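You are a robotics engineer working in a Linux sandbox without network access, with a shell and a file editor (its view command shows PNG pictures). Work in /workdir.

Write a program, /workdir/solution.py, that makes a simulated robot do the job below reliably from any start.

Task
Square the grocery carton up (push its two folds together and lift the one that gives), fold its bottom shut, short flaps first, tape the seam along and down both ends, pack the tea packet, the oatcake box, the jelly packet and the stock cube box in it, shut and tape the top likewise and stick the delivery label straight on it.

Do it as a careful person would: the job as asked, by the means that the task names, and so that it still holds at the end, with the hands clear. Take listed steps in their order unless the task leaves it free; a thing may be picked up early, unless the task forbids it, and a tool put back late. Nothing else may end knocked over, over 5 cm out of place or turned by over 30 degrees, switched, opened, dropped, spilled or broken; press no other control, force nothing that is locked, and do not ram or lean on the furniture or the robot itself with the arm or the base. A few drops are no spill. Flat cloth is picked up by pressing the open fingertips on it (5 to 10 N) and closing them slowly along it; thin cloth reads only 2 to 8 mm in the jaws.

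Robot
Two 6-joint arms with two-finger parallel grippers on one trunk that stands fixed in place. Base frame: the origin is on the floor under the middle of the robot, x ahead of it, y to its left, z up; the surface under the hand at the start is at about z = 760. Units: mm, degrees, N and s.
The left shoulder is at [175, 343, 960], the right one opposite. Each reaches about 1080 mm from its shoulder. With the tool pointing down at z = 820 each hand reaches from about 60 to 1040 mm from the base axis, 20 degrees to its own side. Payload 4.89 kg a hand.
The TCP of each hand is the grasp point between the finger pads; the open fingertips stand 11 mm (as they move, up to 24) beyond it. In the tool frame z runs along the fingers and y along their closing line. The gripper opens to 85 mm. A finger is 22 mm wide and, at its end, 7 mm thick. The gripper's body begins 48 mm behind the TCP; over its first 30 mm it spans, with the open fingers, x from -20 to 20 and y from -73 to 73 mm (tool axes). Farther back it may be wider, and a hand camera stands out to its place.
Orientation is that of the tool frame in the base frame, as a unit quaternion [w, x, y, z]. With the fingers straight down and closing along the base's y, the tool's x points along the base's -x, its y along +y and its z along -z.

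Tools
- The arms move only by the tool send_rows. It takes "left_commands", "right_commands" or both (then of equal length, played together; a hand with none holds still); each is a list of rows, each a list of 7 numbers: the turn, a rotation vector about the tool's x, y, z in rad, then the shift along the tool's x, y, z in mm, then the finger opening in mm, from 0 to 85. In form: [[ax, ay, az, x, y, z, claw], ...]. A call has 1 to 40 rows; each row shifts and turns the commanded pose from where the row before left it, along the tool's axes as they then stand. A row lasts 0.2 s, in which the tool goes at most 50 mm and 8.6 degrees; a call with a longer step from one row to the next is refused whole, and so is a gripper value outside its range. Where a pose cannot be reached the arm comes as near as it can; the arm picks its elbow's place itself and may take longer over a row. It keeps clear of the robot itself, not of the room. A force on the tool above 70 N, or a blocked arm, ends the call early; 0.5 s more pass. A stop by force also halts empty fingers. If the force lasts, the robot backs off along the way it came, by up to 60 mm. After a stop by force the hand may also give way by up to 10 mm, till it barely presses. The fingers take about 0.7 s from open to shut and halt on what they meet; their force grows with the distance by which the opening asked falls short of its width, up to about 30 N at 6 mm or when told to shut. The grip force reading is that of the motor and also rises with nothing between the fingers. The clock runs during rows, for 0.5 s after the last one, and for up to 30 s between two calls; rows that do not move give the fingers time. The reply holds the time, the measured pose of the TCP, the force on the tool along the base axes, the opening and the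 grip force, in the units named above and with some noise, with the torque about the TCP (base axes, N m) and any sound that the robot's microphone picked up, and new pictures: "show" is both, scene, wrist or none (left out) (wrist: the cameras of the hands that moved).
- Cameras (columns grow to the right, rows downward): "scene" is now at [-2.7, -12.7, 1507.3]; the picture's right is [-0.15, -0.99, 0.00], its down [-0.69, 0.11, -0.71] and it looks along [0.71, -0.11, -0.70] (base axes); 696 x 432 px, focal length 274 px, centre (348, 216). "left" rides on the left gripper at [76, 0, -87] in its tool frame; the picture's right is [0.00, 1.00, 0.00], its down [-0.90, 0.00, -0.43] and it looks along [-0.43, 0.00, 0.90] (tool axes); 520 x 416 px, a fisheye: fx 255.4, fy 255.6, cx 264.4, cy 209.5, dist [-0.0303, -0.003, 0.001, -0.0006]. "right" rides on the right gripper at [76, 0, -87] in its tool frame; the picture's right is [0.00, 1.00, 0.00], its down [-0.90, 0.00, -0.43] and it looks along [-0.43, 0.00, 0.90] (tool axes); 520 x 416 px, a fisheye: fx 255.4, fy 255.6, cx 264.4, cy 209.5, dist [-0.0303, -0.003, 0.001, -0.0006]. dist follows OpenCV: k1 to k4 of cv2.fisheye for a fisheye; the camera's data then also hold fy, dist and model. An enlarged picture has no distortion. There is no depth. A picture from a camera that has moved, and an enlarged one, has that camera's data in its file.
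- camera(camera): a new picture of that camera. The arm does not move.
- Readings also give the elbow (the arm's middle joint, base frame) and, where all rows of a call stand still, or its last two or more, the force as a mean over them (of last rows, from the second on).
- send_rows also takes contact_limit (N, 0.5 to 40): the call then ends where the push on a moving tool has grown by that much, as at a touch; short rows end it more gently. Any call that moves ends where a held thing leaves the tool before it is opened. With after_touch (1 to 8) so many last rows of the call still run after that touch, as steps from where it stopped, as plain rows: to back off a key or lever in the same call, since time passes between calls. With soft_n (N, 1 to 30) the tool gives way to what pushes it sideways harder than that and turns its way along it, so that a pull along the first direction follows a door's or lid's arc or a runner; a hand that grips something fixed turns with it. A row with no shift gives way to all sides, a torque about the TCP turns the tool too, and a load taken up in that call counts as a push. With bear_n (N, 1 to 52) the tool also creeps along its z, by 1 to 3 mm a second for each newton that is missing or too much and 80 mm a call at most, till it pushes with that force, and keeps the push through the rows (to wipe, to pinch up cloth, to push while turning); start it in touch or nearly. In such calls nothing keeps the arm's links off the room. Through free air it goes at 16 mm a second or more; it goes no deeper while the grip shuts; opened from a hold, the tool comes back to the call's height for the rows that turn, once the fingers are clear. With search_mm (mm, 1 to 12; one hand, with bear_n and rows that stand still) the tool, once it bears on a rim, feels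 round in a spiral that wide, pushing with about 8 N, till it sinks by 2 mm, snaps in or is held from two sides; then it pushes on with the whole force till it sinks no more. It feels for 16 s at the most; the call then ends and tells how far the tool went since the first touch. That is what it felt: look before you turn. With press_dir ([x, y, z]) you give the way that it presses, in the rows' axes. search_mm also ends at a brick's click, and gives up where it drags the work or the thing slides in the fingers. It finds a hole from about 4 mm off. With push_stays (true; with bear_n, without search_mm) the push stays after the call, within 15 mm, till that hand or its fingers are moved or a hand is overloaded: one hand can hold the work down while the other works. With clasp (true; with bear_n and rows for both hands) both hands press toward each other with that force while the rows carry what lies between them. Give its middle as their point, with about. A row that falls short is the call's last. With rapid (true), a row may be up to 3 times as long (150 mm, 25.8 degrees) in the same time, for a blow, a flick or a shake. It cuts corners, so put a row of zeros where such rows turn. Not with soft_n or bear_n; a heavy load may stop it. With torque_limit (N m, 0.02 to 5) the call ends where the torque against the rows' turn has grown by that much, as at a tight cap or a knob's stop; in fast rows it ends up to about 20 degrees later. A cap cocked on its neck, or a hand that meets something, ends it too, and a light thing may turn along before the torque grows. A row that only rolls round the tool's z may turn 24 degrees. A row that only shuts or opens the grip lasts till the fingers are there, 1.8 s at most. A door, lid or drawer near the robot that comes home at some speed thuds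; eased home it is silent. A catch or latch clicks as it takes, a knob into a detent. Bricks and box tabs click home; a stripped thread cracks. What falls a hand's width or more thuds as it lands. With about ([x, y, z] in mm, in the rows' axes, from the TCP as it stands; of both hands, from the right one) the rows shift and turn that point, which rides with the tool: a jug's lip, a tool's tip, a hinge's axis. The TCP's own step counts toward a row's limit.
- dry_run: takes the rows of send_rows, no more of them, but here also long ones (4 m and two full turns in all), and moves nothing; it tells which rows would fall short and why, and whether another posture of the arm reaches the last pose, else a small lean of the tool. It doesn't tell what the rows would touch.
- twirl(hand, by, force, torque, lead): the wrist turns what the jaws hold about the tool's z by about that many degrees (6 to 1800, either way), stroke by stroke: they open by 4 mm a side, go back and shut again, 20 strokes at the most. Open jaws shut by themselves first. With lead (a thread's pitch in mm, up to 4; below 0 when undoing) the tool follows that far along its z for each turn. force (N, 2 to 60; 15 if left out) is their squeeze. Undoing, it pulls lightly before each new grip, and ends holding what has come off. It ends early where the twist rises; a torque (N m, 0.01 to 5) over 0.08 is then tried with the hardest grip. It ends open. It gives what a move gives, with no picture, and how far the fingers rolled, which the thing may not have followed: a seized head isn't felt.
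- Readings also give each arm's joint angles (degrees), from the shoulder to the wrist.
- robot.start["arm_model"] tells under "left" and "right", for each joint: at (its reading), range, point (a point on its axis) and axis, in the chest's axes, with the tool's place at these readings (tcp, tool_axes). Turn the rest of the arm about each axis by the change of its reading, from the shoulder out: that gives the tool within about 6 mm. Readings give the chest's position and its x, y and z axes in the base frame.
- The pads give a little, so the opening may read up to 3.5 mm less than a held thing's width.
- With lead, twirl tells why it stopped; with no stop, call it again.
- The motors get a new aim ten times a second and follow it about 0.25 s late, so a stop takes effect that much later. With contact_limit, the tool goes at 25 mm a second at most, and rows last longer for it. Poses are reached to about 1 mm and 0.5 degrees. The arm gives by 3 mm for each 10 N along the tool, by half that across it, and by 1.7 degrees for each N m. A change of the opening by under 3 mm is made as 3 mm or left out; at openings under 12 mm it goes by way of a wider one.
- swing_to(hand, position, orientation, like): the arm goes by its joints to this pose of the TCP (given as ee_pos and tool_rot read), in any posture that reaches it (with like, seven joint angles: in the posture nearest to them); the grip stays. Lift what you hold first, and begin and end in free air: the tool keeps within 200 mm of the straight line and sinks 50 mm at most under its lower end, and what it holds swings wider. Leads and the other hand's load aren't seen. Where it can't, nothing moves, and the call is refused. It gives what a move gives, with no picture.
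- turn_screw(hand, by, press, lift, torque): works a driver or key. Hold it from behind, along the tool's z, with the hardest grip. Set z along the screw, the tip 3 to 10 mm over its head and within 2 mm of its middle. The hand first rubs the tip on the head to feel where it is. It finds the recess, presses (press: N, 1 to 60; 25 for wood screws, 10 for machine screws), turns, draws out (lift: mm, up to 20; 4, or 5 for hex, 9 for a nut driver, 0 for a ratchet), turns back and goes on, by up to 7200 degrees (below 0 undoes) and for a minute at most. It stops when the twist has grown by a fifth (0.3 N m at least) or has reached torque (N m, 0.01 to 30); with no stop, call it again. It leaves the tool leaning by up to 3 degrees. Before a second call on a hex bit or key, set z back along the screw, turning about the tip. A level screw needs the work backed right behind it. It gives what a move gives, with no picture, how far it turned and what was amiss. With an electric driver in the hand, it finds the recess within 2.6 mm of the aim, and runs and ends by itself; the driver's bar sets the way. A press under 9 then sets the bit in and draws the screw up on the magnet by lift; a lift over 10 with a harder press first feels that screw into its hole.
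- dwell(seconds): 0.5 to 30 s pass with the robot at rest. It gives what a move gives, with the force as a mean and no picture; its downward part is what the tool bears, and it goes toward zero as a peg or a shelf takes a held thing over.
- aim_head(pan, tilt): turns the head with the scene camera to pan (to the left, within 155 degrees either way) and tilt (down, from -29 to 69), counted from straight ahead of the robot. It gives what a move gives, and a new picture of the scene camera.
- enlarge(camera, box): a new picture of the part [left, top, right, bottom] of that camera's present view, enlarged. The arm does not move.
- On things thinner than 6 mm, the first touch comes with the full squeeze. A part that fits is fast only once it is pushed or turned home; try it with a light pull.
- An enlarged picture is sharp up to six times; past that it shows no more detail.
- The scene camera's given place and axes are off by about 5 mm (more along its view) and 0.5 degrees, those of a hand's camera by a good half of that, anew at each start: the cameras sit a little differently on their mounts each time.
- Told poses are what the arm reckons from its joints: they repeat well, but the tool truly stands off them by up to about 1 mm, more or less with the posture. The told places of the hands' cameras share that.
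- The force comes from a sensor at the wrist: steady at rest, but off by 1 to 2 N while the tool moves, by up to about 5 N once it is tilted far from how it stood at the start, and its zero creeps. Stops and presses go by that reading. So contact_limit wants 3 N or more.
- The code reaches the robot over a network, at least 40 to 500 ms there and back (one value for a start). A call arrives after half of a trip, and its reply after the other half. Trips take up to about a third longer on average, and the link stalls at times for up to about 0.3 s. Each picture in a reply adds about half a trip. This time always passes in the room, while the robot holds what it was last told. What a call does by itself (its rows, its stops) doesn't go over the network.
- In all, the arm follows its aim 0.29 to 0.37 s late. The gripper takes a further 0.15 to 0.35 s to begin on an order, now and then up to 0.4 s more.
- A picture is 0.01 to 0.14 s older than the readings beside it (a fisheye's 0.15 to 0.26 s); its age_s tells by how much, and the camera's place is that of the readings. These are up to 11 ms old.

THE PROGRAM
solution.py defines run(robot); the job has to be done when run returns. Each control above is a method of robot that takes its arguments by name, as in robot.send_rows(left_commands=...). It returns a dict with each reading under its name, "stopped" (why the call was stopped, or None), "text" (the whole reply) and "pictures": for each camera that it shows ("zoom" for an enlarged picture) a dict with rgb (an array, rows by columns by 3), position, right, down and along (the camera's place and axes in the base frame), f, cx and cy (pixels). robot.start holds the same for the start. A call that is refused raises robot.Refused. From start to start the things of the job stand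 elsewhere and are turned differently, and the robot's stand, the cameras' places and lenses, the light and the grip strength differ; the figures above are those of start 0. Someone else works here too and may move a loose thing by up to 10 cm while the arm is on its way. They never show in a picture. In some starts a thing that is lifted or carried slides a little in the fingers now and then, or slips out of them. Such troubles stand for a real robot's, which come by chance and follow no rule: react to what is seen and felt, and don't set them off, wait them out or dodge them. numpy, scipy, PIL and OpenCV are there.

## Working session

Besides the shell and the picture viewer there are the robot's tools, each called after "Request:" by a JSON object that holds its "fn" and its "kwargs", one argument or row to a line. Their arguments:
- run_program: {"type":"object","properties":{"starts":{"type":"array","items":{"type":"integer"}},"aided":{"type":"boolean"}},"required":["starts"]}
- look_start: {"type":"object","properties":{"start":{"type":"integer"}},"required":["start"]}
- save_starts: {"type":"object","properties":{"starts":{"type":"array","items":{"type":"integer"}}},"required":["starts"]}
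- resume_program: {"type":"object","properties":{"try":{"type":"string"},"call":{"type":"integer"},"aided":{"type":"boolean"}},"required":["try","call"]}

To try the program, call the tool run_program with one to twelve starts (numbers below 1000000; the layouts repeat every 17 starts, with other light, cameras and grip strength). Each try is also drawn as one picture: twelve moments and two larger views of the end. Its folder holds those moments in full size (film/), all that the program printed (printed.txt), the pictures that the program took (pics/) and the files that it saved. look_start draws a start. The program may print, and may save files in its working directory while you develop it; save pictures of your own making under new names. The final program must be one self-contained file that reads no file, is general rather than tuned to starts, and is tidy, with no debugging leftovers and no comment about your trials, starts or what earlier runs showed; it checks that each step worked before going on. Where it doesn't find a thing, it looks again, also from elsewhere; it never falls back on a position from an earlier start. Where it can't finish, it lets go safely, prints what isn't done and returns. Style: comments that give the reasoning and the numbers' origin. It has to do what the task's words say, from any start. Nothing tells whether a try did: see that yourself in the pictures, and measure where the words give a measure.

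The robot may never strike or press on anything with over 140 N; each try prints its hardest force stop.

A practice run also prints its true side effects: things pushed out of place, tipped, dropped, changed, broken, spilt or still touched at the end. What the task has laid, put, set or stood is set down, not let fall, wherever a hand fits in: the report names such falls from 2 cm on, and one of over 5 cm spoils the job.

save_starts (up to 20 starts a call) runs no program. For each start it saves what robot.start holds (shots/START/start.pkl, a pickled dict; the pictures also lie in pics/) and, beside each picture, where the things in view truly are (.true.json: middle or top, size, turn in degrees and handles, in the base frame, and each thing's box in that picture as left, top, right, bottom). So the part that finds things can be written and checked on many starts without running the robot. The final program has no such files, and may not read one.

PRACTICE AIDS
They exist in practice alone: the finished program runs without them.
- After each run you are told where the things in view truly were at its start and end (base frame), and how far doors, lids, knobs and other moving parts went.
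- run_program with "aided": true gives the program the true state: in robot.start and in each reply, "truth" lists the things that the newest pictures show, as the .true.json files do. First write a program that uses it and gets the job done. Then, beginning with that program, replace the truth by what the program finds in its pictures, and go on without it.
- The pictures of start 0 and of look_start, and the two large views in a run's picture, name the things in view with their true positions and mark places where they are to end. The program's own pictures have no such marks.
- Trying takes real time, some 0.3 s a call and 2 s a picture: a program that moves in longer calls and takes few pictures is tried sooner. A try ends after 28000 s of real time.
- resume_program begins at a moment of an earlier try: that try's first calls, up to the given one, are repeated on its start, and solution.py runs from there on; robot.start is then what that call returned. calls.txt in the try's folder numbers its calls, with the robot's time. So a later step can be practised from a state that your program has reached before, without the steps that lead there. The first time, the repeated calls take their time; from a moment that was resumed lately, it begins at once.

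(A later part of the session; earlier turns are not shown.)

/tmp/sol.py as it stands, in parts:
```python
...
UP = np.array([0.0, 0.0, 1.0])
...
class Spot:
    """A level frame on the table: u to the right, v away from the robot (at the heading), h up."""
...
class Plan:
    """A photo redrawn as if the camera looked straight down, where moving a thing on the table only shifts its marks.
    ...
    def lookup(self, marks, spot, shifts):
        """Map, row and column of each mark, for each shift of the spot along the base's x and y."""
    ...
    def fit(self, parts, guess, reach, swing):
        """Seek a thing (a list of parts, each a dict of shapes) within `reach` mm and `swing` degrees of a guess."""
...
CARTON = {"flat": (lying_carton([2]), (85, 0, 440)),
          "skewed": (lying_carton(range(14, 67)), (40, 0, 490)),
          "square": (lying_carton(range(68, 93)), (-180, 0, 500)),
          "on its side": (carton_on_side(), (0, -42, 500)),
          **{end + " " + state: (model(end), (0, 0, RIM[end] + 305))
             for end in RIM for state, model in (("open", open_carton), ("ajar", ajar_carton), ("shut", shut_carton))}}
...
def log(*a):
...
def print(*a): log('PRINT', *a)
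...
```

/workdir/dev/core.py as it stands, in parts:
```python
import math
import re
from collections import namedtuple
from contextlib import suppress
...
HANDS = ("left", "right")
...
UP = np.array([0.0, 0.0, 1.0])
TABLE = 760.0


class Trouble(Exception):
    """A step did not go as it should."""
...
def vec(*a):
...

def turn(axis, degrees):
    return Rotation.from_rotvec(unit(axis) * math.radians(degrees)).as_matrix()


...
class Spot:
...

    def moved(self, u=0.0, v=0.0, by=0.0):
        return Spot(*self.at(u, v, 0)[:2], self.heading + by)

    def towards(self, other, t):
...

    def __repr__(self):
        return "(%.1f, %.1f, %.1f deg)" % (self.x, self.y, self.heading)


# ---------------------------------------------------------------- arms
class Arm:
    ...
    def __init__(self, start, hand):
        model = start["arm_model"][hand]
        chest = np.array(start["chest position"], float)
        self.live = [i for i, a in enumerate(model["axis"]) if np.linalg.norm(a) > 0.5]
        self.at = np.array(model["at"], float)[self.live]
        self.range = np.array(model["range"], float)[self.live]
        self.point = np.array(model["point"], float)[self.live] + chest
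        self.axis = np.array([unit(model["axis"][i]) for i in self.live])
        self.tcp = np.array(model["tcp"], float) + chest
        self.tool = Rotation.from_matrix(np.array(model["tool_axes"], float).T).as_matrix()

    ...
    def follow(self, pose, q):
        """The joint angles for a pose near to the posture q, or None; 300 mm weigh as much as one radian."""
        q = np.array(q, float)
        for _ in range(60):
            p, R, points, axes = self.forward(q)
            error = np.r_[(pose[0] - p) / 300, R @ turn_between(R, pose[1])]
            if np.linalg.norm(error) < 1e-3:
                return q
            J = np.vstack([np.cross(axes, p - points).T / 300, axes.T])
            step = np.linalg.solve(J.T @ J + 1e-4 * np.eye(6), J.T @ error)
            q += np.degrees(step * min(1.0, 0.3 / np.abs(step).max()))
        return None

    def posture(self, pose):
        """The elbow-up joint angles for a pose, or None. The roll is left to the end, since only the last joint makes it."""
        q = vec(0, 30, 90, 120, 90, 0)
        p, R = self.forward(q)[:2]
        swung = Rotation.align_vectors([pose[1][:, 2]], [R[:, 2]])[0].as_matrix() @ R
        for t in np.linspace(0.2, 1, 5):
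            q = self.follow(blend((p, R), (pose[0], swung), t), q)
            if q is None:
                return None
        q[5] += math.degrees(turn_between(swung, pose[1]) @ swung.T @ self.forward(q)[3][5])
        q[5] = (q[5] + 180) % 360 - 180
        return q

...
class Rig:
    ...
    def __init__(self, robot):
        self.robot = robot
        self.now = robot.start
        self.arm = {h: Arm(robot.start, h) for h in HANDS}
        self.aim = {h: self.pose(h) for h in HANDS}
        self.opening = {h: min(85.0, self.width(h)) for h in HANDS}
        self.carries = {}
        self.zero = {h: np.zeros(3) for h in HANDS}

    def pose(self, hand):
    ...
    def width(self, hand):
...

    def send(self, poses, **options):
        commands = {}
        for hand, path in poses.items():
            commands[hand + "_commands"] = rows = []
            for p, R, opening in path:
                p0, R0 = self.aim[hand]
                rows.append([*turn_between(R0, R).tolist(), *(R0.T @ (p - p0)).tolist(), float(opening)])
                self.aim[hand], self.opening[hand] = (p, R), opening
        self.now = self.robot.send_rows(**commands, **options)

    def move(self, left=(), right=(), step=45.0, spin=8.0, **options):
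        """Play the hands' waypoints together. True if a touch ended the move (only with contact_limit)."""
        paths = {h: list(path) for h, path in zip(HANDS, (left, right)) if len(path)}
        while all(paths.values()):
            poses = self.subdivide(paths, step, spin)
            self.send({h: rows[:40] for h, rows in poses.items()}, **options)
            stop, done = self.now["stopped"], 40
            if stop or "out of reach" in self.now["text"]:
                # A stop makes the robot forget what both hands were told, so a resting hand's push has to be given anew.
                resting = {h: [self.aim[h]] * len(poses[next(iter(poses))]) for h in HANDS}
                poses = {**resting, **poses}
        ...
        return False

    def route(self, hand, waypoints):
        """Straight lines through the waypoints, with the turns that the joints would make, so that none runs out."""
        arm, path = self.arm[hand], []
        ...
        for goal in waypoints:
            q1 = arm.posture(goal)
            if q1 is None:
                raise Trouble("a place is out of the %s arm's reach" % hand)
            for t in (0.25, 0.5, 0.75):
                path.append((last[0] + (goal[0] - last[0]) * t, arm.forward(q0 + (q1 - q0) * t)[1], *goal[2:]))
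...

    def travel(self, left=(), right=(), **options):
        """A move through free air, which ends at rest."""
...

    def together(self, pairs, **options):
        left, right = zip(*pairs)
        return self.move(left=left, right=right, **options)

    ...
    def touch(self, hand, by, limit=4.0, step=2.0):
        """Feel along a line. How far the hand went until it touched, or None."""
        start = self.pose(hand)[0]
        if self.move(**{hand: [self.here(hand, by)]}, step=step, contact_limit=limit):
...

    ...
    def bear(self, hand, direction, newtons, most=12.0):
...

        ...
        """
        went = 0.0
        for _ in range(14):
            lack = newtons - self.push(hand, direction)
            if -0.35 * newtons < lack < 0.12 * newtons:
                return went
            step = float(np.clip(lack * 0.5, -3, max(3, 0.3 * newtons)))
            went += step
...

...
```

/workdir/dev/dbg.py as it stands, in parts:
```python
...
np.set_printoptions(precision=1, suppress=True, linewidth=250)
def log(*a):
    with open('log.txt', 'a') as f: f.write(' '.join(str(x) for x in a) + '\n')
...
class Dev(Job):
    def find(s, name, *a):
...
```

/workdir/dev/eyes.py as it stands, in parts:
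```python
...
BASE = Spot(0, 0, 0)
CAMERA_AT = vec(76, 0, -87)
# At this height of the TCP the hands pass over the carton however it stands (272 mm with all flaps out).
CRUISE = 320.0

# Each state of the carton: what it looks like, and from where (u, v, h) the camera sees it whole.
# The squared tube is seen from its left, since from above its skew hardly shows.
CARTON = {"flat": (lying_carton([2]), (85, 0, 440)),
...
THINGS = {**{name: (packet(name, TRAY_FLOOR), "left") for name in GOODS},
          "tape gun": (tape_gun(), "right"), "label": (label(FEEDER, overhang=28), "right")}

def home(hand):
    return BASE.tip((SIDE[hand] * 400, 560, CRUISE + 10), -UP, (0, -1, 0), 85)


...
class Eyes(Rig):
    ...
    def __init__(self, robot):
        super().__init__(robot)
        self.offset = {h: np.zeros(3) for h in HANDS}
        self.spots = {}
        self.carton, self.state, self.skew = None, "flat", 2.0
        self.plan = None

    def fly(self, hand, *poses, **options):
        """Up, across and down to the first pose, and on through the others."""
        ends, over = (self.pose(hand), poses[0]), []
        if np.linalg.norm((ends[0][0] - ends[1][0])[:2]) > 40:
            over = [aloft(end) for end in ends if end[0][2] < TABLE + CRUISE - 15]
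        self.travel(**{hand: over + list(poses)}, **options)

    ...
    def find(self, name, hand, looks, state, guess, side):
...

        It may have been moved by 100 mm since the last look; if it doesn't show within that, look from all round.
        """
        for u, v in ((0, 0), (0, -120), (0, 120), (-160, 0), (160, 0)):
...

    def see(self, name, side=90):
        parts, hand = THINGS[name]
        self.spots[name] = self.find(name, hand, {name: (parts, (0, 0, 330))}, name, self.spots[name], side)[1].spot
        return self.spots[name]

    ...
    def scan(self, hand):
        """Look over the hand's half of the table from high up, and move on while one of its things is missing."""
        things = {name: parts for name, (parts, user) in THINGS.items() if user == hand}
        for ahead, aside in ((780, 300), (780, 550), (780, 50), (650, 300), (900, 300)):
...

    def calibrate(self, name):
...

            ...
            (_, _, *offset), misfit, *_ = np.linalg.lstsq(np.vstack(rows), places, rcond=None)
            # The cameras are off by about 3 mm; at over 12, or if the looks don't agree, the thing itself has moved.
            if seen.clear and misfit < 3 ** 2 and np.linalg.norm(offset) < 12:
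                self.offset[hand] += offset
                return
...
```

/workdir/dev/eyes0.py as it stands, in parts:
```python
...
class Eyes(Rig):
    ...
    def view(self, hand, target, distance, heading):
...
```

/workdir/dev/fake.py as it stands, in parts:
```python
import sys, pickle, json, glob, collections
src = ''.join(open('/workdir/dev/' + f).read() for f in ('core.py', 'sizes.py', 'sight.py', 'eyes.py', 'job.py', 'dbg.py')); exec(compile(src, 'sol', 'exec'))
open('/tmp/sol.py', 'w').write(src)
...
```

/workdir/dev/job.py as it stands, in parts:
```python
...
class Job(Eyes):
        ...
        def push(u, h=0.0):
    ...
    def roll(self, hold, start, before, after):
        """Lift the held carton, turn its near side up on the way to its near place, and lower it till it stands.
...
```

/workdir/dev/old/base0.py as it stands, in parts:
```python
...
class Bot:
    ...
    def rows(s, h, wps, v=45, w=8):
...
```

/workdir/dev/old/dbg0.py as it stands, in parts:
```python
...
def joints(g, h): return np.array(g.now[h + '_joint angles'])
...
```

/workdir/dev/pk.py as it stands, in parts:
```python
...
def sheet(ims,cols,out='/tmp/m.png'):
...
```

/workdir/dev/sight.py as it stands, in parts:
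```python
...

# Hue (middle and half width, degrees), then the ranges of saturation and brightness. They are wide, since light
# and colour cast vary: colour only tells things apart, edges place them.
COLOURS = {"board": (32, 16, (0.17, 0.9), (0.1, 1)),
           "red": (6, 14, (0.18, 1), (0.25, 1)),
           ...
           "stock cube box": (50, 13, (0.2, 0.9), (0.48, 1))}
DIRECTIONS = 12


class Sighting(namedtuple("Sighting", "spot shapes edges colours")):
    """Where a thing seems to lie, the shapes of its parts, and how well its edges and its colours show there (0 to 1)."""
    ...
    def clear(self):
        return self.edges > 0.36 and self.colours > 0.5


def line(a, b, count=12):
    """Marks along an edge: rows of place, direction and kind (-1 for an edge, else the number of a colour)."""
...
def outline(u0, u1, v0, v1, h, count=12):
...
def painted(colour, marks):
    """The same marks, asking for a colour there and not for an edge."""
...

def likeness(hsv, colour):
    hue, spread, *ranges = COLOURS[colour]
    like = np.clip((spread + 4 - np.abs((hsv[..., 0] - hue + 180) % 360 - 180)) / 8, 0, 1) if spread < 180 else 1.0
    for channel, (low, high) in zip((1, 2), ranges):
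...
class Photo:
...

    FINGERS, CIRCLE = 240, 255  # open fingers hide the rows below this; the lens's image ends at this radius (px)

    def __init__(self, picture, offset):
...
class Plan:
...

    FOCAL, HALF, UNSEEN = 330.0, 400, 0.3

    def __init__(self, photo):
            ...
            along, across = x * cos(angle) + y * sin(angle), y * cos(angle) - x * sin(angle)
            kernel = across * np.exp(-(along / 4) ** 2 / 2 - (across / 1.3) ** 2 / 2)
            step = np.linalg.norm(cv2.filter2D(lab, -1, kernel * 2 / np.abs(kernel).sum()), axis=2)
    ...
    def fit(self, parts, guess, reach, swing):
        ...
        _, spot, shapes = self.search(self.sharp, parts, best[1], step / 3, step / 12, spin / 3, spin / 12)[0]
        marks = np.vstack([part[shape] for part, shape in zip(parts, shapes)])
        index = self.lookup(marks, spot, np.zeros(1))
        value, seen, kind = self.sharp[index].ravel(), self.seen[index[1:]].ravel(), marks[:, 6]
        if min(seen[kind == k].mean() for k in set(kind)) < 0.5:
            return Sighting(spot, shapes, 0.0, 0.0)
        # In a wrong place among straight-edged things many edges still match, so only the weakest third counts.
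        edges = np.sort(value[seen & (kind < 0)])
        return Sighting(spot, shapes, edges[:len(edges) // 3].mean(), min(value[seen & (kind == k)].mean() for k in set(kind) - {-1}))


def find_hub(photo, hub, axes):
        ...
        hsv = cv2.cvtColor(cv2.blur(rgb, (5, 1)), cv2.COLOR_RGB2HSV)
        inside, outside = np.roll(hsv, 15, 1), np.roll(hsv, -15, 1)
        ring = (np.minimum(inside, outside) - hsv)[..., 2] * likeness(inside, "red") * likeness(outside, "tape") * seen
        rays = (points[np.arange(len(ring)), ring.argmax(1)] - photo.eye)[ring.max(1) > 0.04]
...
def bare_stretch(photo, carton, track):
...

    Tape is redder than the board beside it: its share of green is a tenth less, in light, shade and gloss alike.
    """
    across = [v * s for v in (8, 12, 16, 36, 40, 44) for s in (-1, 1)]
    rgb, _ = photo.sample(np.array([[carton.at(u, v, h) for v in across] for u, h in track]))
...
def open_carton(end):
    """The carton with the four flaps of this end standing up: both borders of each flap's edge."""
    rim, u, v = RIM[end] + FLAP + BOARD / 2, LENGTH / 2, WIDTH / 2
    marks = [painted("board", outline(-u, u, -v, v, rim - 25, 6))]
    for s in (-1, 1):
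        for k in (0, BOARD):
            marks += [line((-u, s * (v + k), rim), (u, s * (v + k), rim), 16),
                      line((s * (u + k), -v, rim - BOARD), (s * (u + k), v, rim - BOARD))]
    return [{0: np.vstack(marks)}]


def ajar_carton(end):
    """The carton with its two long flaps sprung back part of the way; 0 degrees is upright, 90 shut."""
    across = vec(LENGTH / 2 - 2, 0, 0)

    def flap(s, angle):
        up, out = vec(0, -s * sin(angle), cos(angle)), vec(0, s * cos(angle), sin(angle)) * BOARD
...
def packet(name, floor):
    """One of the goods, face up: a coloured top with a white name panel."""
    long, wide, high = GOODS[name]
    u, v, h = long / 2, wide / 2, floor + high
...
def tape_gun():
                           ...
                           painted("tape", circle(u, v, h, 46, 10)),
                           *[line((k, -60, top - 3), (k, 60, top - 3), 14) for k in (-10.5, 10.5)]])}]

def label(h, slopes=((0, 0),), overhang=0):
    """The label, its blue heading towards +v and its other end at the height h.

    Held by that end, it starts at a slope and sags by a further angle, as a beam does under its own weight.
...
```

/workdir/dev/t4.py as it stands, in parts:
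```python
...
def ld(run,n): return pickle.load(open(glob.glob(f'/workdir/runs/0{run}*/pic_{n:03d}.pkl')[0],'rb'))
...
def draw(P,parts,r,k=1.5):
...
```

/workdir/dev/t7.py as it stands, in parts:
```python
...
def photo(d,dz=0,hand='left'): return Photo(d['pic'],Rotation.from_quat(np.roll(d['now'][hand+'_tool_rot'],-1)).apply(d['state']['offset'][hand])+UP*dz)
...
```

```bash
cd /workdir/dev; n=$(grep -n "found nothing" ../runs/049_start17/log.txt | cut -d: -f1); sed -n "$((n-24)),$((n+28))p" ../runs/049_start17/log.txt | cut -c1-175; grep -c . /dev/null; grep -E "fit top open .*q 0\.4[0-6]" ../runs/049*/log.txt | cut -c9-120 | head -12
```

```text
394 t1268 tape:1159 |r 836,-299,955 F0.3,-0.4,-4.3 w22
395 t1272 tape:1160 |l 657,31,948 F0.6,-0.7,0.7 w66
396 t1274 tare:281<tape:1161 |l 657,31,949 F0.5,-0.8,0.7 w66
397 t1278 tape:1162 |l 658,31,883 e1.1,0.3,4.7 F-0.4,-2.0,12.9 w67
398 t1281 bear:301<tape:1163 |l 658,31,882 e1.0,-0.0,7.8 F0.6,-1.8,19.6 w68
399 t1282 measure_gun:1118<measure_gun:1407 |l 658,31,882 e1.3,0.2,7.7 F-1.1,-1.5,20.4 w68 |r 836,-299,955 F0.4,-0.8,-4.4 w22
400 t0 measure_gun:1118<measure_gun:1407 camera bbf=90 btf=90 bw=91 fbf=90 ftf=90 in [697.0, -40.0, 768.0] y-60.0 lbf=90 ltf=90 lw=89
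   GUN turn 22.1 grip [-188.    34.     7.6] err [-0.1 -0.   0.2] true handle [-235.6   34.6    0.8]
401 t1285 tape:1167 |l 658,30,882 e1.0,-0.1,7.7 F0.4,-1.0,20.0 w68 |r 825,-282,957 F0.7,-0.7,-4.3 w22
402 t1287 tare:281<tape:1168 |l 658,30,882 e0.9,-0.1,7.7 F0.2,-1.3,20.1 w68 |r 826,-282,957 F0.8,-0.6,-4.6 w22
403 t1289 bear:301<tape:1169 |l 658,30,882 e0.9,-0.1,7.7 F0.1,-1.4,19.9 w68 |r 824,-279,957 F0.3,-0.5,-4.6 w22
404 t1290 bear:301<tape:1169 |l 658,30,882 e0.9,-0.1,7.7 F0.2,-1.6,20.0 w68 |r 822,-277,957 F-0.1,-0.4,-4.8 w22
405 t1292 bear:301<tape:1169 |l 658,30,882 e0.9,-0.1,7.7 F0.0,-1.1,20.1 w68 |r 821,-274,957 F1.9,-2.5,-4.1 w22
406 t1294 bear:301<tape:1169 |l 658,30,882 e0.9,-0.1,7.7 F-0.2,-1.1,19.8 w68 |r 820,-273,957 e0.1,-2.0,0.0 F2.2,-3.5,-4.5 w22 heard: rip
407 t1296 bear:301<tape:1169 |l 658,30,882 e0.9,-0.1,7.7 F0.1,-1.4,20.2 w68 |r 819,-272,957 e0.4,-2.3,0.2 F3.2,-4.9,-4.3 w22
408 t1298 bear:301<tape:1169 |l 658,30,882 e0.9,-0.1,7.7 F-0.1,-1.1,20.0 w68 |r 819,-272,957 e0.6,-2.4,0.0 F3.1,-5.2,-4.5 w22
409 t1299 bear:301<tape:1169 |l 657,30,882 e0.8,-0.1,7.7 F-0.1,-1.2,19.9 w68 |r 819,-271,957 e1.0,-2.8,0.3 F2.9,-5.1,-4.9 w22
410 t1301 bear:301<tape:1169 |l 657,30,882 e0.8,-0.1,7.7 F0.1,-1.1,19.8 w68 |r 819,-271,957 e1.3,-3.3,0.0 F3.1,-5.4,-4.2 w22 heard: snap, rip
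411 t1303 bear:301<tape:1169 |l 657,30,882 e0.8,-0.1,7.7 F-0.1,-1.2,20.1 w68 |r 818,-270,957 e0.7,-3.0,0.3 F3.0,-5.8,-4.2 w22
412 t1305 bear:301<tape:1169 |l 657,30,882 e0.8,-0.1,7.7 F-0.1,-1.3,19.9 w68 |r 818,-270,957 e0.8,-3.4,0.3 F3.0,-5.7,-4.2 w22
413 t1307 bear:301<tape:1169 |l 657,30,882 e0.8,-0.1,7.7 F-0.4,-1.2,20.1 w68 |r 818,-269,957 e0.8,-2.5,0.4 F2.5,-4.6,-5.1 w22
414 t1308 bear:301<tape:1169 |l 657,30,882 e0.8,-0.1,7.7 F-0.2,-1.0,20.1 w68 |r 818,-268,957 e1.1,-2.6,0.1 F2.7,-6.1,-4.0 w23
415 t1310 bear:301<tape:1169 |l 657,30,882 e0.8,-0.1,7.7 F-0.1,-1.0,20.1 w68 |r 818,-268,957 e1.3,-2.8,0.1 F2.5,-6.2,-4.2 w23
416 t1312 bear:301<tape:1169 |l 657,30,882 e0.8,-0.1,7.7 F-0.1,-0.9,20.0 w68 |r 817,-268,957 e1.0,-3.0,0.4 F3.5,-6.4,-3.9 w23
PRINT Trouble: the right hand found nothing to press on
417 t1317 grip:270<withdraw:813 |l 657,30,888 e-0.1,-0.3,5.4 F1.4,-1.8,6.4 w81 |r 816,-266,956 F2.2,-2.6,-4.0 w23
418 t1319 withdraw:818 |l 646,52,923 e-0.3,1.0,-9.0 F0.6,-0.9,0.4 w80
419 t1322 withdraw:818 |r 831,-292,1003 F0.8,0.1,-4.7 w22
420 t1326 rest:661<withdraw:819 |l 559,400,1101 F0.5,-0.1,0.3 w85
421 t1334 put_back:834<withdraw:821 |r 712,-415,995 F1.6,-0.1,-3.2 w22 heard: snap
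422 t1335 measure_gun:1118<measure_gun:1407 |r 712,-415,995 F1.3,-0.3,-3.1 w22
423 t0 measure_gun:1118<measure_gun:1407 camera btf=52 bw=91 ftf=52 in [692.0, -30.0, 768.0] y-61.0 rbf=90 rtf=88 rw=89
    MOVED grocery carton 773.0,3.0,812.0,-60.0,90.0 -> 768.0,12.0,812.0,-61.0,90.0
    MOVED tea packet 675.0,1.0,787.0,120.0,0.0 -> 671.0,11.0,787.0,119.0,0.0
    MOVED oatcake box 675.0,0.0,827.0,119.0,0.0 -> 670.0,10.0,827.0,119.0,0.0
    MOVED jelly packet 731.0,-94.0,781.0,-60.0,0.0 -> 725.0,-85.0,781.0,-61.0,0.0
    MOVED stock cube box 729.0,-96.0,808.0,-60.0,0.0 -> 723.0,-87.0,808.0,-61.0,0.0
   GUN turn 25.8 grip [-190.3   34.9    6.9] err [-0.1 -0.   0.2] true handle [-235.5   35.     0.7]
424 t1338 put_back:838<withdraw:821 |r 711,-416,818 e1.5,0.3,0.0 F1.3,-1.0,-3.7 w22
425 t1342 touch:275<put_back:839 |r 710,-416,795 e1.0,-0.1,7.7 F2.1,-1.0,-1.2 w22 stopped in row 15 (right hand): TOUCH
426 t1344 grip:270<put_back:841 |r 711,-416,796 F1.4,-1.4,-0.1 w44
427 t1346 put_back:842<withdraw:821 |r 712,-415,895 e1.7,0.7,-0.7 F1.4,-0.8,-0.5 w44
428 t1353 rest:661<withdraw:822 |r 560,-400,1101 F0.9,0.3,0.0 w85
429 t1358 see_carton:711<is_taped:1202 |l 639,-74,1073 F0.2,0.3,0.6 w85
430 t1360 see_carton:711<is_taped:1202 |l 640,-74,1073 F0.1,0.2,0.3 w85
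431 t0 see_carton:711<is_taped:1202 camera bbf=90 btf=52 bw=91 ftf=52 in [692.0, -30.0, 768.0] y-61.0 lbf=90 ltf=88 lw=89 rtf=88 rw=89
    fit top ajar (692.5, -31.7, 29.2 deg) [52.5, 51.0] q 0.56 1.00 2.0s
    fit top shut (693.1, -31.6, 29.1 deg) [0.0, 24.0] q 0.36 1.00 0.1s
   SEEN carton top ajar err -0.1,-0.5 -0.2
432 t1369 rest:661<see:705 |l 561,400,1100 F0.2,-0.2,0.4 w85
433 t1374 see:705<take_gun:1127 |r 670,-480,996 F0.2,-0.1,0.9 w85
434 t1375 see:705<take_gun:1127 |r 670,-480,995 F0.2,-0.1,0.7 w85
435 t0 see:705<take_gun:1127 camera btf=52 bw=91 in [692.0, -30.0, 768.0] y-61.0 ltf=88 lw=89 rtf=88 rw=89
0
049_start4011/log.txt:    fit top open (671.7, -35.3, 0.0 deg) [0.0] q 0.46 1.00 0.3s
049_start4011/log.txt:    fit top open (671.4, -34.7, 0.0 deg) [0.0] q 0.46 1.00 0.6s
049_start4011/log.txt:    fit top open (672.2, -34.7, 0.0 deg) [0.0] q 0.43 1.00 0.3s
049_start4011/log.txt:    fit top open (672.8, -34.7, 0.2 deg) [0.0] q 0.40 1.00 0.2s
049_start4011/log.txt:    fit top open (695.4, -40.8, 29.4 deg) [0.0] q 0.44 1.00 0.1s
```

```bash
cd /workdir/dev; python3 - <<'EOF'
import re,glob,itertools
for d in sorted(glob.glob('/workdir/runs/049*')):
    L=[m[1] for l in open(d+'/log.txt') if (m:=re.match(r'\d+ t\d+ (\S+)',l))]
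    print(d[-9:],[ '%s:%d'%(k.split('<')[-1][-8:],n) for k,g in itertools.groupby(L) if k.startswith('bear') and (n:=len(list(g)))>6])
EOF
cat > t14.py <<'EOF'
from t7 import *
tag='49_start4011'; ims=[]
for l in open(f'/workdir/runs/0{tag}/log.txt'):
    if m:=re.match(r'(\d+) t0 (\S+).*camera',l): n=int(m[1])
    m=re.match(r'\s+fit top open \((\S+), (\S+), (\S+) deg\) (\[.*\]) q (0.40|0.44)',l)
    if m:
        d=ld(tag,n); P=Plan(photo(d)); parts=CARTON['top open'][0]; r=P.fit(parts,Spot(*map(float,m.groups()[:3])),5,2); ims.append(draw(P,parts,r,2.2)[:,140:1000]); e0=P.eye.copy(); out=[]
        for dz in range(-9,10,3): P.eye=e0+UP*dz; out.append('%d:%.2f'%(dz,P.fit(parts,r.spot,5,2).edges))
        print(n,out)
sheet(ims,2)
EOF
python3 t14.py
```

```text
start1012 ['ape:1169:8', 'ape:1169:8']
9_start17 ['ape:1169:14', 'ape:1169:7']
9_start18 ['ape:1169:7', 'ape:1169:7']
9_start19 ['ape:1169:7']
start2013 ['ape:1169:7']
9_start21 ['ape:1169:8', 'ape:1169:8']
9_start22 ['ape:1169:10', 'ape:1169:7']
9_start24 ['ape:1169:7', 'ape:1169:8']
9_start29 ['ape:1169:7', 'ape:1191:7']
start3022 ['ape:1169:7', 'ape:1169:7', 'ape:1191:7']
9_start31 []
start4011 ['ape:1169:9']
320 ['-9:0.15', '-6:0.23', '-3:0.32', '0:0.43', '3:0.47', '6:0.40', '9:0.29']
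348 ['-9:0.19', '-6:0.26', '-3:0.30', '0:0.44', '3:0.46', '6:0.39', '9:0.26']
```

View /tmp/m.png

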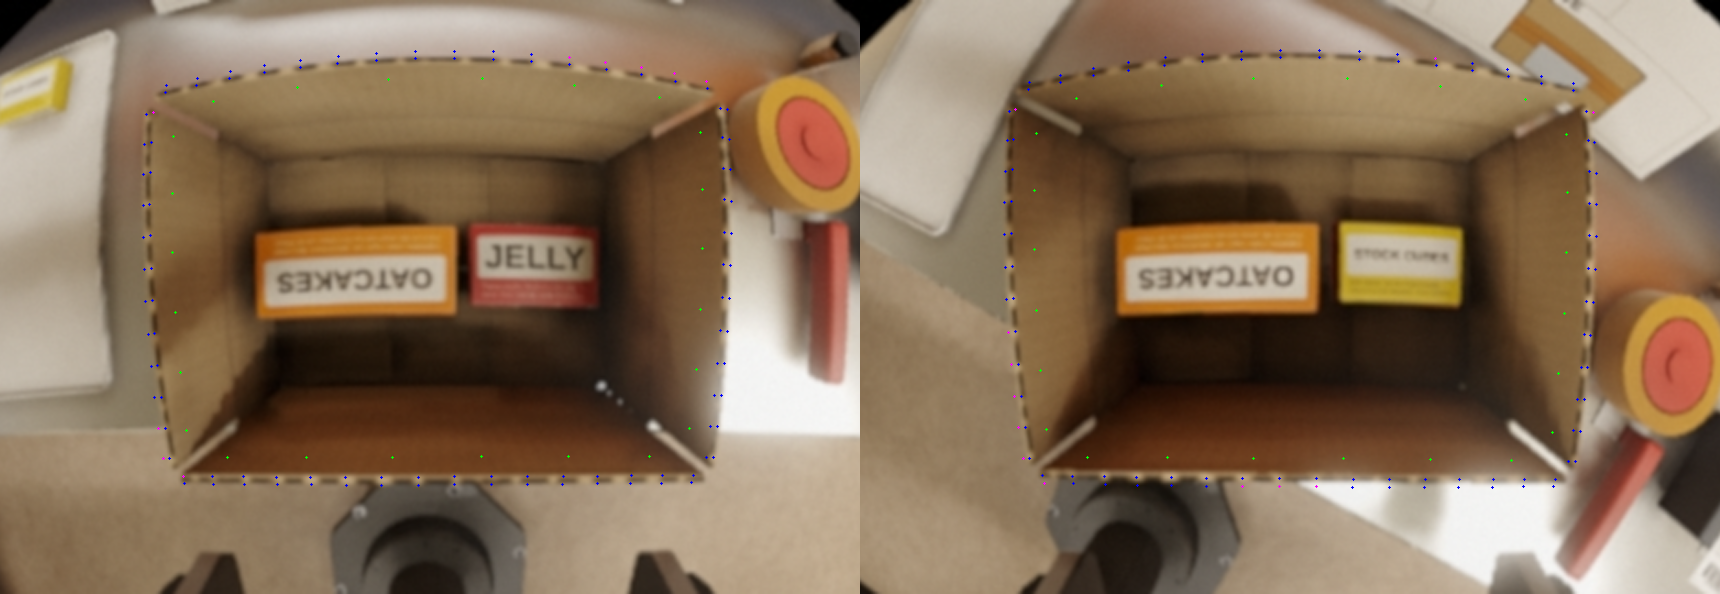

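```bash
cd /workdir/dev; cat > t15.py <<'EOF'
from t7 import *
import collections
def metrics(P,parts,r,D3):
    m=np.vstack([p[s] for p,s in zip(parts,r.shapes)]); e=m[:,6]<0; out=[]
    def third(maps,mk):
        i=P.lookup(mk,r.spot,np.zeros(1)); v=np.sort(maps[i].ravel()[e&P.seen[i[1:]].ravel()]); return v[:len(v)//3].mean()
    return [third(P.sharp,m),third(D3,m),third(P.broad,m),max(third(P.sharp,m*[k,k,1,1,1,1,1]) for k in (.97,.985,1,1.015,1.03))]
T=collections.defaultdict(list); F=collections.defaultdict(list); best=collections.defaultdict(list)
pairs={'flat':'skewed','skewed':'square','square':'bottom open','bottom open':'bottom ajar','bottom ajar':'bottom shut','bottom shut':'bottom ajar','on its side':'top open','top open':'top ajar','top ajar':'top shut','top shut':'top ajar'}
for tag in ('49_start4011','49_start2013','49_start18','49_start3022','49_start29','48_start8','48_start10'):
    did=set()
    for l in open(f'/workdir/runs/0{tag}/log.txt'):
        if m:=re.match(r'(\d+) t0 (\S+).*camera',l): n=int(m[1]); fits={}
        if m:=re.match(r'\s+fit (.*) \((\S+), (\S+), (\S+) deg\)',l): fits[m[1]]=Spot(*map(float,m.groups()[1:4]))
        if m:=re.match(r'\s+SEEN carton (.*?)( err|$)',l):
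            s=m[1]
            if s in did: continue
            did.add(s); P=Plan(photo(ld(tag,n))); D3=np.array([cv2.dilate(x,np.ones((3,3))) for x in P.sharp]); e0=P.eye.copy(); row=[]
            for dz in (-6,-3,0,3,6):
                P.eye=e0+UP*dz; row.append(metrics(P,CARTON[s][0],P.fit(CARTON[s][0],fits[s],5,1.5),D3))
            T[s].append(row); P.eye=e0; best[s].append(int(np.argmax(np.array(row)[:,0]))*3-6)
            F[s].append(metrics(P,CARTON[pairs[s]][0],P.fit(CARTON[pairs[s]][0],fits[s],40,8),D3))
np.set_printoptions(precision=2)
for s in T: A=np.array(T[s]); print('%-12s'%s,'dz0',A[:,2].min(0),'+-3',A[:,1:4].min((0,1)),'+-6',A.min((0,1)),'false',np.max(F[s],0),best[s])
EOF
time python3 t15.py
```

```text
flat         dz0 [0.62 0.66 0.68 0.62] +-3 [0.59 0.64 0.67 0.59] +-6 [0.5  0.58 0.63 0.55] false [0.21 0.26 0.3  0.21] [0, 0, 0, 0, 0, 0, 0]
skewed       dz0 [0.63 0.66 0.67 0.63] +-3 [0.61 0.65 0.67 0.61] +-6 [0.54 0.62 0.66 0.58] false [0.12 0.15 0.18 0.13] [0, 0, 0, 0, 0, 0, 0]
square       dz0 [0.57 0.61 0.62 0.57] +-3 [0.54 0.6  0.62 0.55] +-6 [0.45 0.53 0.59 0.52] false [0.12 0.16 0.19 0.13] [0, -3, 0, 0, -3, -3, 0]
bottom open  dz0 [0.52 0.59 0.63 0.52] +-3 [0.43 0.51 0.56 0.47] +-6 [0.23 0.28 0.32 0.35] false [0.22 0.26 0.3  0.23] [0, 0, 0, 0, 0, 0, 0]
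bottom ajar  dz0 [0.54 0.6  0.63 0.54] +-3 [0.48 0.56 0.61 0.49] +-6 [0.42 0.51 0.55 0.42] false [0.2  0.24 0.31 0.2 ] [0, 0, 0, 0, 0, 0, 0]
bottom shut  dz0 [0.58 0.62 0.63 0.58] +-3 [0.51 0.59 0.62 0.56] +-6 [0.38 0.49 0.57 0.51] false [0.32 0.39 0.44 0.32] [0, 0, 0, 0, 0, 0, 0]
on its side  dz0 [0.6  0.62 0.63 0.6 ] +-3 [0.58 0.62 0.62 0.58] +-6 [0.49 0.57 0.62 0.56] false [0.21 0.29 0.38 0.26] [0, 0, 0, 0, 0, 0, 0]
top open     dz0 [0.47 0.54 0.58 0.47] +-3 [0.33 0.38 0.42 0.34] +-6 [0.2  0.24 0.28 0.28] false [0.21 0.26 0.29 0.21] [3, 3, 0, 0, 0, 3, 3]
top ajar     dz0 [0.54 0.61 0.64 0.54] +-3 [0.46 0.54 0.59 0.49] +-6 [0.4  0.49 0.53 0.42] false [0.26 0.32 0.36 0.26] [3, 3, 3, 3, 3, 3, 3]
top shut     dz0 [0.59 0.63 0.64 0.59] +-3 [0.51 0.6  0.63 0.59] +-6 [0.39 0.5  0.57 0.57] false [0.29 0.34 0.39 0.29] [0, 3, 0, 0, 3, 3, 0]
real	2m24.489s
user	2m6.609s
sys	0m8.433s
```

```bash
cd /workdir/dev; python3 - <<'EOF'
def edit(name, pairs):
    s=open(name).read()
    for a,b in pairs:
        assert s.count(a)==1,(name,a,s.count(a)); s=s.replace(a,b)
    open(name,'w').write(s)

edit('core.py', [
('import math\nimport re\n', '''"""Make up a flat grocery carton, pack it, tape it and label it.

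The carton is opened and squared where it lies, then turned over by three quarter turns: bottom up, on its side,
upright. Things are found with the hands' cameras, by fitting their edges and colours; what a picture can't tell to
a millimetre is felt. Each step is checked by a look, and tried again from that look if it didn't work.
Units are mm, degrees and N.
"""
import math
import re
'''),
('TABLE = 760.0\n', '''TABLE = 760.0  # the height of the work surface, as the task gives it
FINGER = 11.0  # half the width of a finger
'''),
('''def turn(axis, degrees):
''','''def turn(axis, degrees):
    """The matrix of a turn about an axis."""
'''),
('''    def moved(self, u=0.0, v=0.0, by=0.0):
''','''    def moved(self, u=0.0, v=0.0, by=0.0):
        """The frame shifted along its own axes, then turned to the left."""
'''),
('''
    def __repr__(self):
        return "(%.1f, %.1f, %.1f deg)" % (self.x, self.y, self.heading)
''',''),
('''        self.live = [i for i''','''        # The readings list seven joints; the one without an axis doesn't exist on these arms.
        self.live = [i for i'''),
('''            step = np.linalg.solve(J.T''','''            # Damped least squares, in steps of at most 0.3 rad, so that the arm stays in its posture.
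            step = np.linalg.solve(J.T'''),
('''        q = vec(0, 30, 90, 120, 90, 0)
''','''        q = vec(0, 30, 90, 120, 90, 0)  # elbow up and bent square, fingers down
'''),
('''        self.aim = {h: self.pose(h) for h in HANDS}
        self.opening = {h: min(85.0, self.width(h)) for h in HANDS}
        self.carries = {}
        self.zero = {h: np.zeros(3) for h in HANDS}
''','''        # Rows are steps from the commanded pose, which lies beyond the measured one while a hand presses.
        self.aim = {h: self.pose(h) for h in HANDS}
        self.opening = {h: min(85.0, self.width(h)) for h in HANDS}
        self.carries = {}  # the name of what each hand holds
        self.zero = {h: np.zeros(3) for h in HANDS}  # the force reading without a touch
'''),
('''    def send(self, poses, **options):
''','''    def send(self, poses, **options):
        """One call of send_rows, with each pose given as a step from the one before."""
'''),
('''        """Play the hands' waypoints together. True if a touch ended the move (only with contact_limit)."""
''','''        """Play the hands' waypoints together. True if a touch ended the move (only with contact_limit).

        A row goes at most `step` mm and `spin` degrees (the robot allows 50 and 8.6), and a call takes 40 rows.
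        A waypoint given several times is a pause of 0.2 s for each repeat, in which the lagging arm catches up.
        """
'''),
('''    def route(self, hand, waypoints):
''','''    def joints(self, hand, pose):
        q = self.arm[hand].posture(pose)
        if q is None:
            raise Trouble("a place is out of the %s arm's reach" % hand)
        return q

    def route(self, hand, waypoints):
'''),
('''            q1 = arm.posture(goal)
            if q1 is None:
                raise Trouble("a place is out of the %s arm's reach" % hand)
''','''            q1 = self.joints(hand, goal)
'''),
('''    def together(self, pairs, **options):
''','''    def together(self, pairs, **options):
        """Move through a list of (left, right) waypoints."""
'''),
('''        """Feel along a line. How far the hand went until it touched, or None."""
''','''        """Feel along a line. How far the hand went until it touched, or None. The force sensor needs a limit of 3 N or more."""
'''),
('''        went = 0.0
        for _ in range(14):
            lack = newtons - self.push(hand, direction)
            if -0.35 * newtons < lack < 0.12 * newtons:
                return went
''','''        went, nearly = 0.0, 0
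        for _ in range(14):
            lack = newtons - self.push(hand, direction)
            # Two steps close most of any gap. If a third is needed, the grip itself gives, and two thirds of the force must do.
            nearly += abs(lack) < newtons / 3
            if -newtons / 3 < lack < (newtons / 8 if nearly < 3 else newtons / 3):
                return went
'''),
])

open('sizes.py','w').write('''

# ---------------------------------------------------------------- the things' measured sizes

# The carton: inside length and width, height of a wall, depth of a flap, thickness of the board.
# Its frame has u along its length and its origin in the middle of the side that lies on the table.
LENGTH, WIDTH, WALL, FLAP, BOARD = 240.0, 170.0, 101.0, 86.0, 3.5
END, FLANK = LENGTH / 2 + BOARD, WIDTH / 2 + BOARD  # the outer faces of the short and the long walls
# The heights of the walls' middle and upper rim while the bottom (it stands on its open top flaps) or the top faces up.
MIDDLE = {"bottom": WALL / 2 + FLAP - 0.5, "top": WALL / 2 + BOARD / 2}
RIM = {end: middle + WALL / 2 for end, middle in MIDDLE.items()}
# The goods, in the order of the task: length, width, height. They lie in a row along the middle of a tray.
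GOODS = {"tea packet": (110, 52, 40), "oatcake box": (115, 50, 40), "jelly packet": (85, 54, 28), "stock cube box": (75, 48, 26)}
TRAY_FLOOR, TRAY_WIDTH = 4.0, 170.0
# The label's width and length, and the height at which its feeder offers it.
LABEL, FEEDER = (76.0, 114.0), 75.0
# The tape's width, the radius of the gun's roller, and the height of the roller's middle while the gun lies on its side.
TAPE, ROLLER, GUN_HEIGHT = 48.0, 12.5, 29.0
# Places on the gun, from the middle of its roller: towards the nose, towards the roll, and up as it lies on its side.
HUB, HUB_RADIUS, ROLL_RADIUS = vec(-106, 61, 26), 37.0, 54.0
HANDLE, HANDLE_WIDTH = vec(-230, 34, 16), 21.0
''')

edit('sight.py', [
('''# Hue (middle and half width, degrees), then the ranges of saturation and brightness. They are wide, since light
# and colour cast vary: colour only tells things apart, edges place them.
''','''# Hue (middle and half width, degrees), then the ranges of saturation and brightness. They are wide, since light, glare
# and colour cast vary, and the carton's inside tints all things brown: colour only tells things apart, edges place them.
'''),
('DIRECTIONS = 12\n','DIRECTIONS = 12  # edges are told apart by their direction, in steps of 15 degrees\n'),
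('''        return self.edges > 0.36 and self.colours > 0.5
''','''        """Even the weaker edges show as steps of 3 in Lab, just over a camera's grain, and each colour at most of its marks."""
        return self.edges > 1 / 3 and self.colours > 0.5
'''),
('''def likeness(hsv, colour):
''','''def likeness(hsv, colour):
    """1 within a colour's ranges, fading to 0 over 8 degrees of hue or 0.08 of saturation or brightness."""
'''),
('''    FINGERS, CIRCLE = 240, 255  # open fingers hide the rows below this; the lens's image ends at this radius (px)
''','''    FINGERS = 240  # the open fingers hide the rows below this one
    CIRCLE = 255  # the radius at which the lens's image ends (px)
'''),
('''    FOCAL, HALF, UNSEEN = 330.0, 400, 0.3
''','''    FOCAL, HALF = 330.0, 400  # px: a little finer than the photo, and 50 degrees to each side
    UNSEEN = 0.3  # what is out of view neither draws a fit nor repels it
'''),
('''            kernel = across * np.exp''','''            # The slope across the edge, smoothed over 4 px along it and over a camera's blur across it.
            kernel = across * np.exp'''),
('''        marks = np.vstack([part[shape] for part, shape in zip(parts, shapes)])
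        index =''','''        return Sighting(spot, shapes, *self.judge(np.vstack([part[shape] for part, shape in zip(parts, shapes)]), spot))

    def judge(self, marks, spot):
        """How well the edges and the worst of the colours show at a spot; nothing counts unless half of it is in view."""
        index ='''),
('''            return Sighting(spot, shapes, 0.0, 0.0)
''','''            return 0.0, 0.0
'''),
('''        return Sighting(spot, shapes, edges[:len(edges) // 3].mean(), min(value[seen & (kind == k)].mean() for k in set(kind) - {-1}))
''','''        return edges[:len(edges) // 3].mean(), min(value[seen & (kind == k)].mean() for k in set(kind) - {-1})
'''),
('''        inside, outside = np.roll(hsv, 15, 1), np.roll(hsv, -15, 1)
''','''        # Along each bearing, the ring is where it is darker than 3 mm (15 samples) farther in and farther out.
        inside, outside = np.roll(hsv, 15, 1), np.roll(hsv, -15, 1)
'''),
('''    Tape is redder than the board beside it: its share of green is a tenth less, in light, shade and gloss alike.
''','''    Tape is redder than the board beside it: its share of green is a tenth less, in light, shade and gloss alike.
    The samples lie 8 mm or more from the seam and from the tape's borders.
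'''),
('''    """The carton with the four flaps of this end standing up: both borders of each flap's edge."""
    rim, u, v = RIM[end] + FLAP + BOARD / 2, LENGTH / 2, WIDTH / 2
    marks = [painted("board", outline(-u, u, -v, v, rim - 25, 6))]
    for s in (-1, 1):
        for k in (0, BOARD):
            marks += [line((-u, s * (v + k), rim), (u, s * (v + k), rim), 16),
                      line((s * (u + k), -v, rim - BOARD), (s * (u + k), v, rim - BOARD))]
    return [{0: np.vstack(marks)}]
''','''    """The carton with the four flaps of this end standing up: both borders of each flap's edge.

    These edges are so near the camera that a few millimetres of error in its height matter, so their height is fitted too.
    """
    def shape(high):
        u, v = LENGTH / 2, WIDTH / 2
        marks = [painted("board", outline(-u, u, -v, v, high - 25, 6))]
        for s in (-1, 1):
            for k in (0, BOARD):
                marks += [line((-u, s * (v + k), high), (u, s * (v + k), high), 16),
                          line((s * (u + k), -v, high - BOARD), (s * (u + k), v, high - BOARD))]
        return np.vstack(marks)

    return [{error: shape(RIM[end] + FLAP + error) for error in range(-9, 10, 3)}]
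'''),
('''    """One of the goods, face up: a coloured top with a white name panel."""
''','''    """One of the goods, face up: a coloured top with a white name panel, which takes the same share of each."""
'''),
('for k in (-10.5, 10.5)]])}]','for k in (-HANDLE_WIDTH / 2, HANDLE_WIDTH / 2)]])}]'),
('''    """The label, its blue heading towards +v and its other end at the height h.
''','''    """The label, its blue heading (from 90 mm on) towards +v and its other end at the height h.
'''),
])

edit('eyes.py', [
('CAMERA_AT = vec(76, 0, -87)\n','CAMERA_AT = vec(76, 0, -87)  # in the tool frame, as the task gives it\n'),
('''# Each state of the carton: what it looks like, and from where (u, v, h) the camera sees it whole.
''','''# Each state of the carton: what it looks like, and from where (u, v, h) it just fills the camera's view.
'''),
('''def home(hand):
''','''def home(hand):
    """Where a hand waits: outside its shoulder and out of the other camera's view of the carton."""
'''),
('''        self.offset = {h: np.zeros(3) for h in HANDS}
        self.spots = {}
        self.carton, self.state, self.skew = None, "flat", 2.0
        self.plan = None

    def fly(self, hand, *poses, **options):
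        """Up, across and down to the first pose, and on through the others."""
        ends, over = (self.pose(hand), poses[0]), []
''','''        self.offset = {h: np.zeros(3) for h in HANDS}  # how far each camera sits off its told place, in the tool frame
        self.spots = {}
        self.carton, self.state, self.skew = None, "flat", 2.0
        self.plan = None  # the newest look

    def fly(self, hand, pose):
        """Up, across and down to a pose."""
        ends, over = (self.pose(hand), pose), []
'''),
('self.travel(**{hand: over + list(poses)}, **options)','self.travel(**{hand: over + [pose]})'),
('''        It may have been moved by 100 mm since the last look; if it doesn't show within that, look from all round.
''','''        It may have been moved by 100 mm since the last look; if it doesn't show within that, look from all round, and
        allow any turn. Seen from within 30 mm of the right place, an error of 5 mm in height shifts it by half a millimetre.
'''),
('''    def see(self, name, side=90):
        parts, hand = THINGS[name]
        self.spots[name] = self.find(name, hand, {name: (parts, (0, 0, 330))}, name, self.spots[name], side)[1].spot
''','''    def see(self, name):
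        """Find one of the other things anew, from 330 mm above the table, where a pixel is about a millimetre."""
        parts, hand = THINGS[name]
        self.spots[name] = self.find(name, hand, {name: (parts, (0, 0, 330))}, name, self.spots[name], 90)[1].spot
'''),
('''        """Look over the hand's half of the table from high up, and move on while one of its things is missing."""
''','''        """Look over the part of the table that a hand reaches, 600 mm at a time, till all its things are found."""
'''),
('''            # The cameras are off by about 3 mm; at over 12, or if the looks don't agree, the thing itself has moved.
            if seen.clear and misfit < 3 ** 2 and np.linalg.norm(offset) < 12:
''','''            # The task says about 3 mm on each axis. At over 18 in all, or if the looks don't agree, the thing itself has moved.
            if seen.clear and misfit < 3 ** 2 and np.linalg.norm(offset) < 18:
'''),
])
s=open('dbg.py').read()
s=s.replace("def log(*a):","Spot.__repr__ = lambda s: '(%.1f, %.1f, %.1f deg)' % (s.x, s.y, s.heading)\ndef log(*a):",1)
open('dbg.py','w').write(s)
EOF
grep -n "def touch" -A8 core.py | head -12
```

```text
292:    def touch(self, hand, by, limit=4.0, step=2.0):
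293-        """Feel along a line. How far the hand went until it touched, or None. The force sensor needs a limit of 3 N or more."""
294-        start = self.pose(hand)[0]
295-        if self.move(**{hand: [self.here(hand, by)]}, step=step, contact_limit=limit):
296-            return float((self.pose(hand)[0] - start) @ unit(by))
297-        return None
298-
299-    def tare(self, hand):
300-        """Note what the force sensor reads in free air: its zero shifts as the tool tilts."""
```

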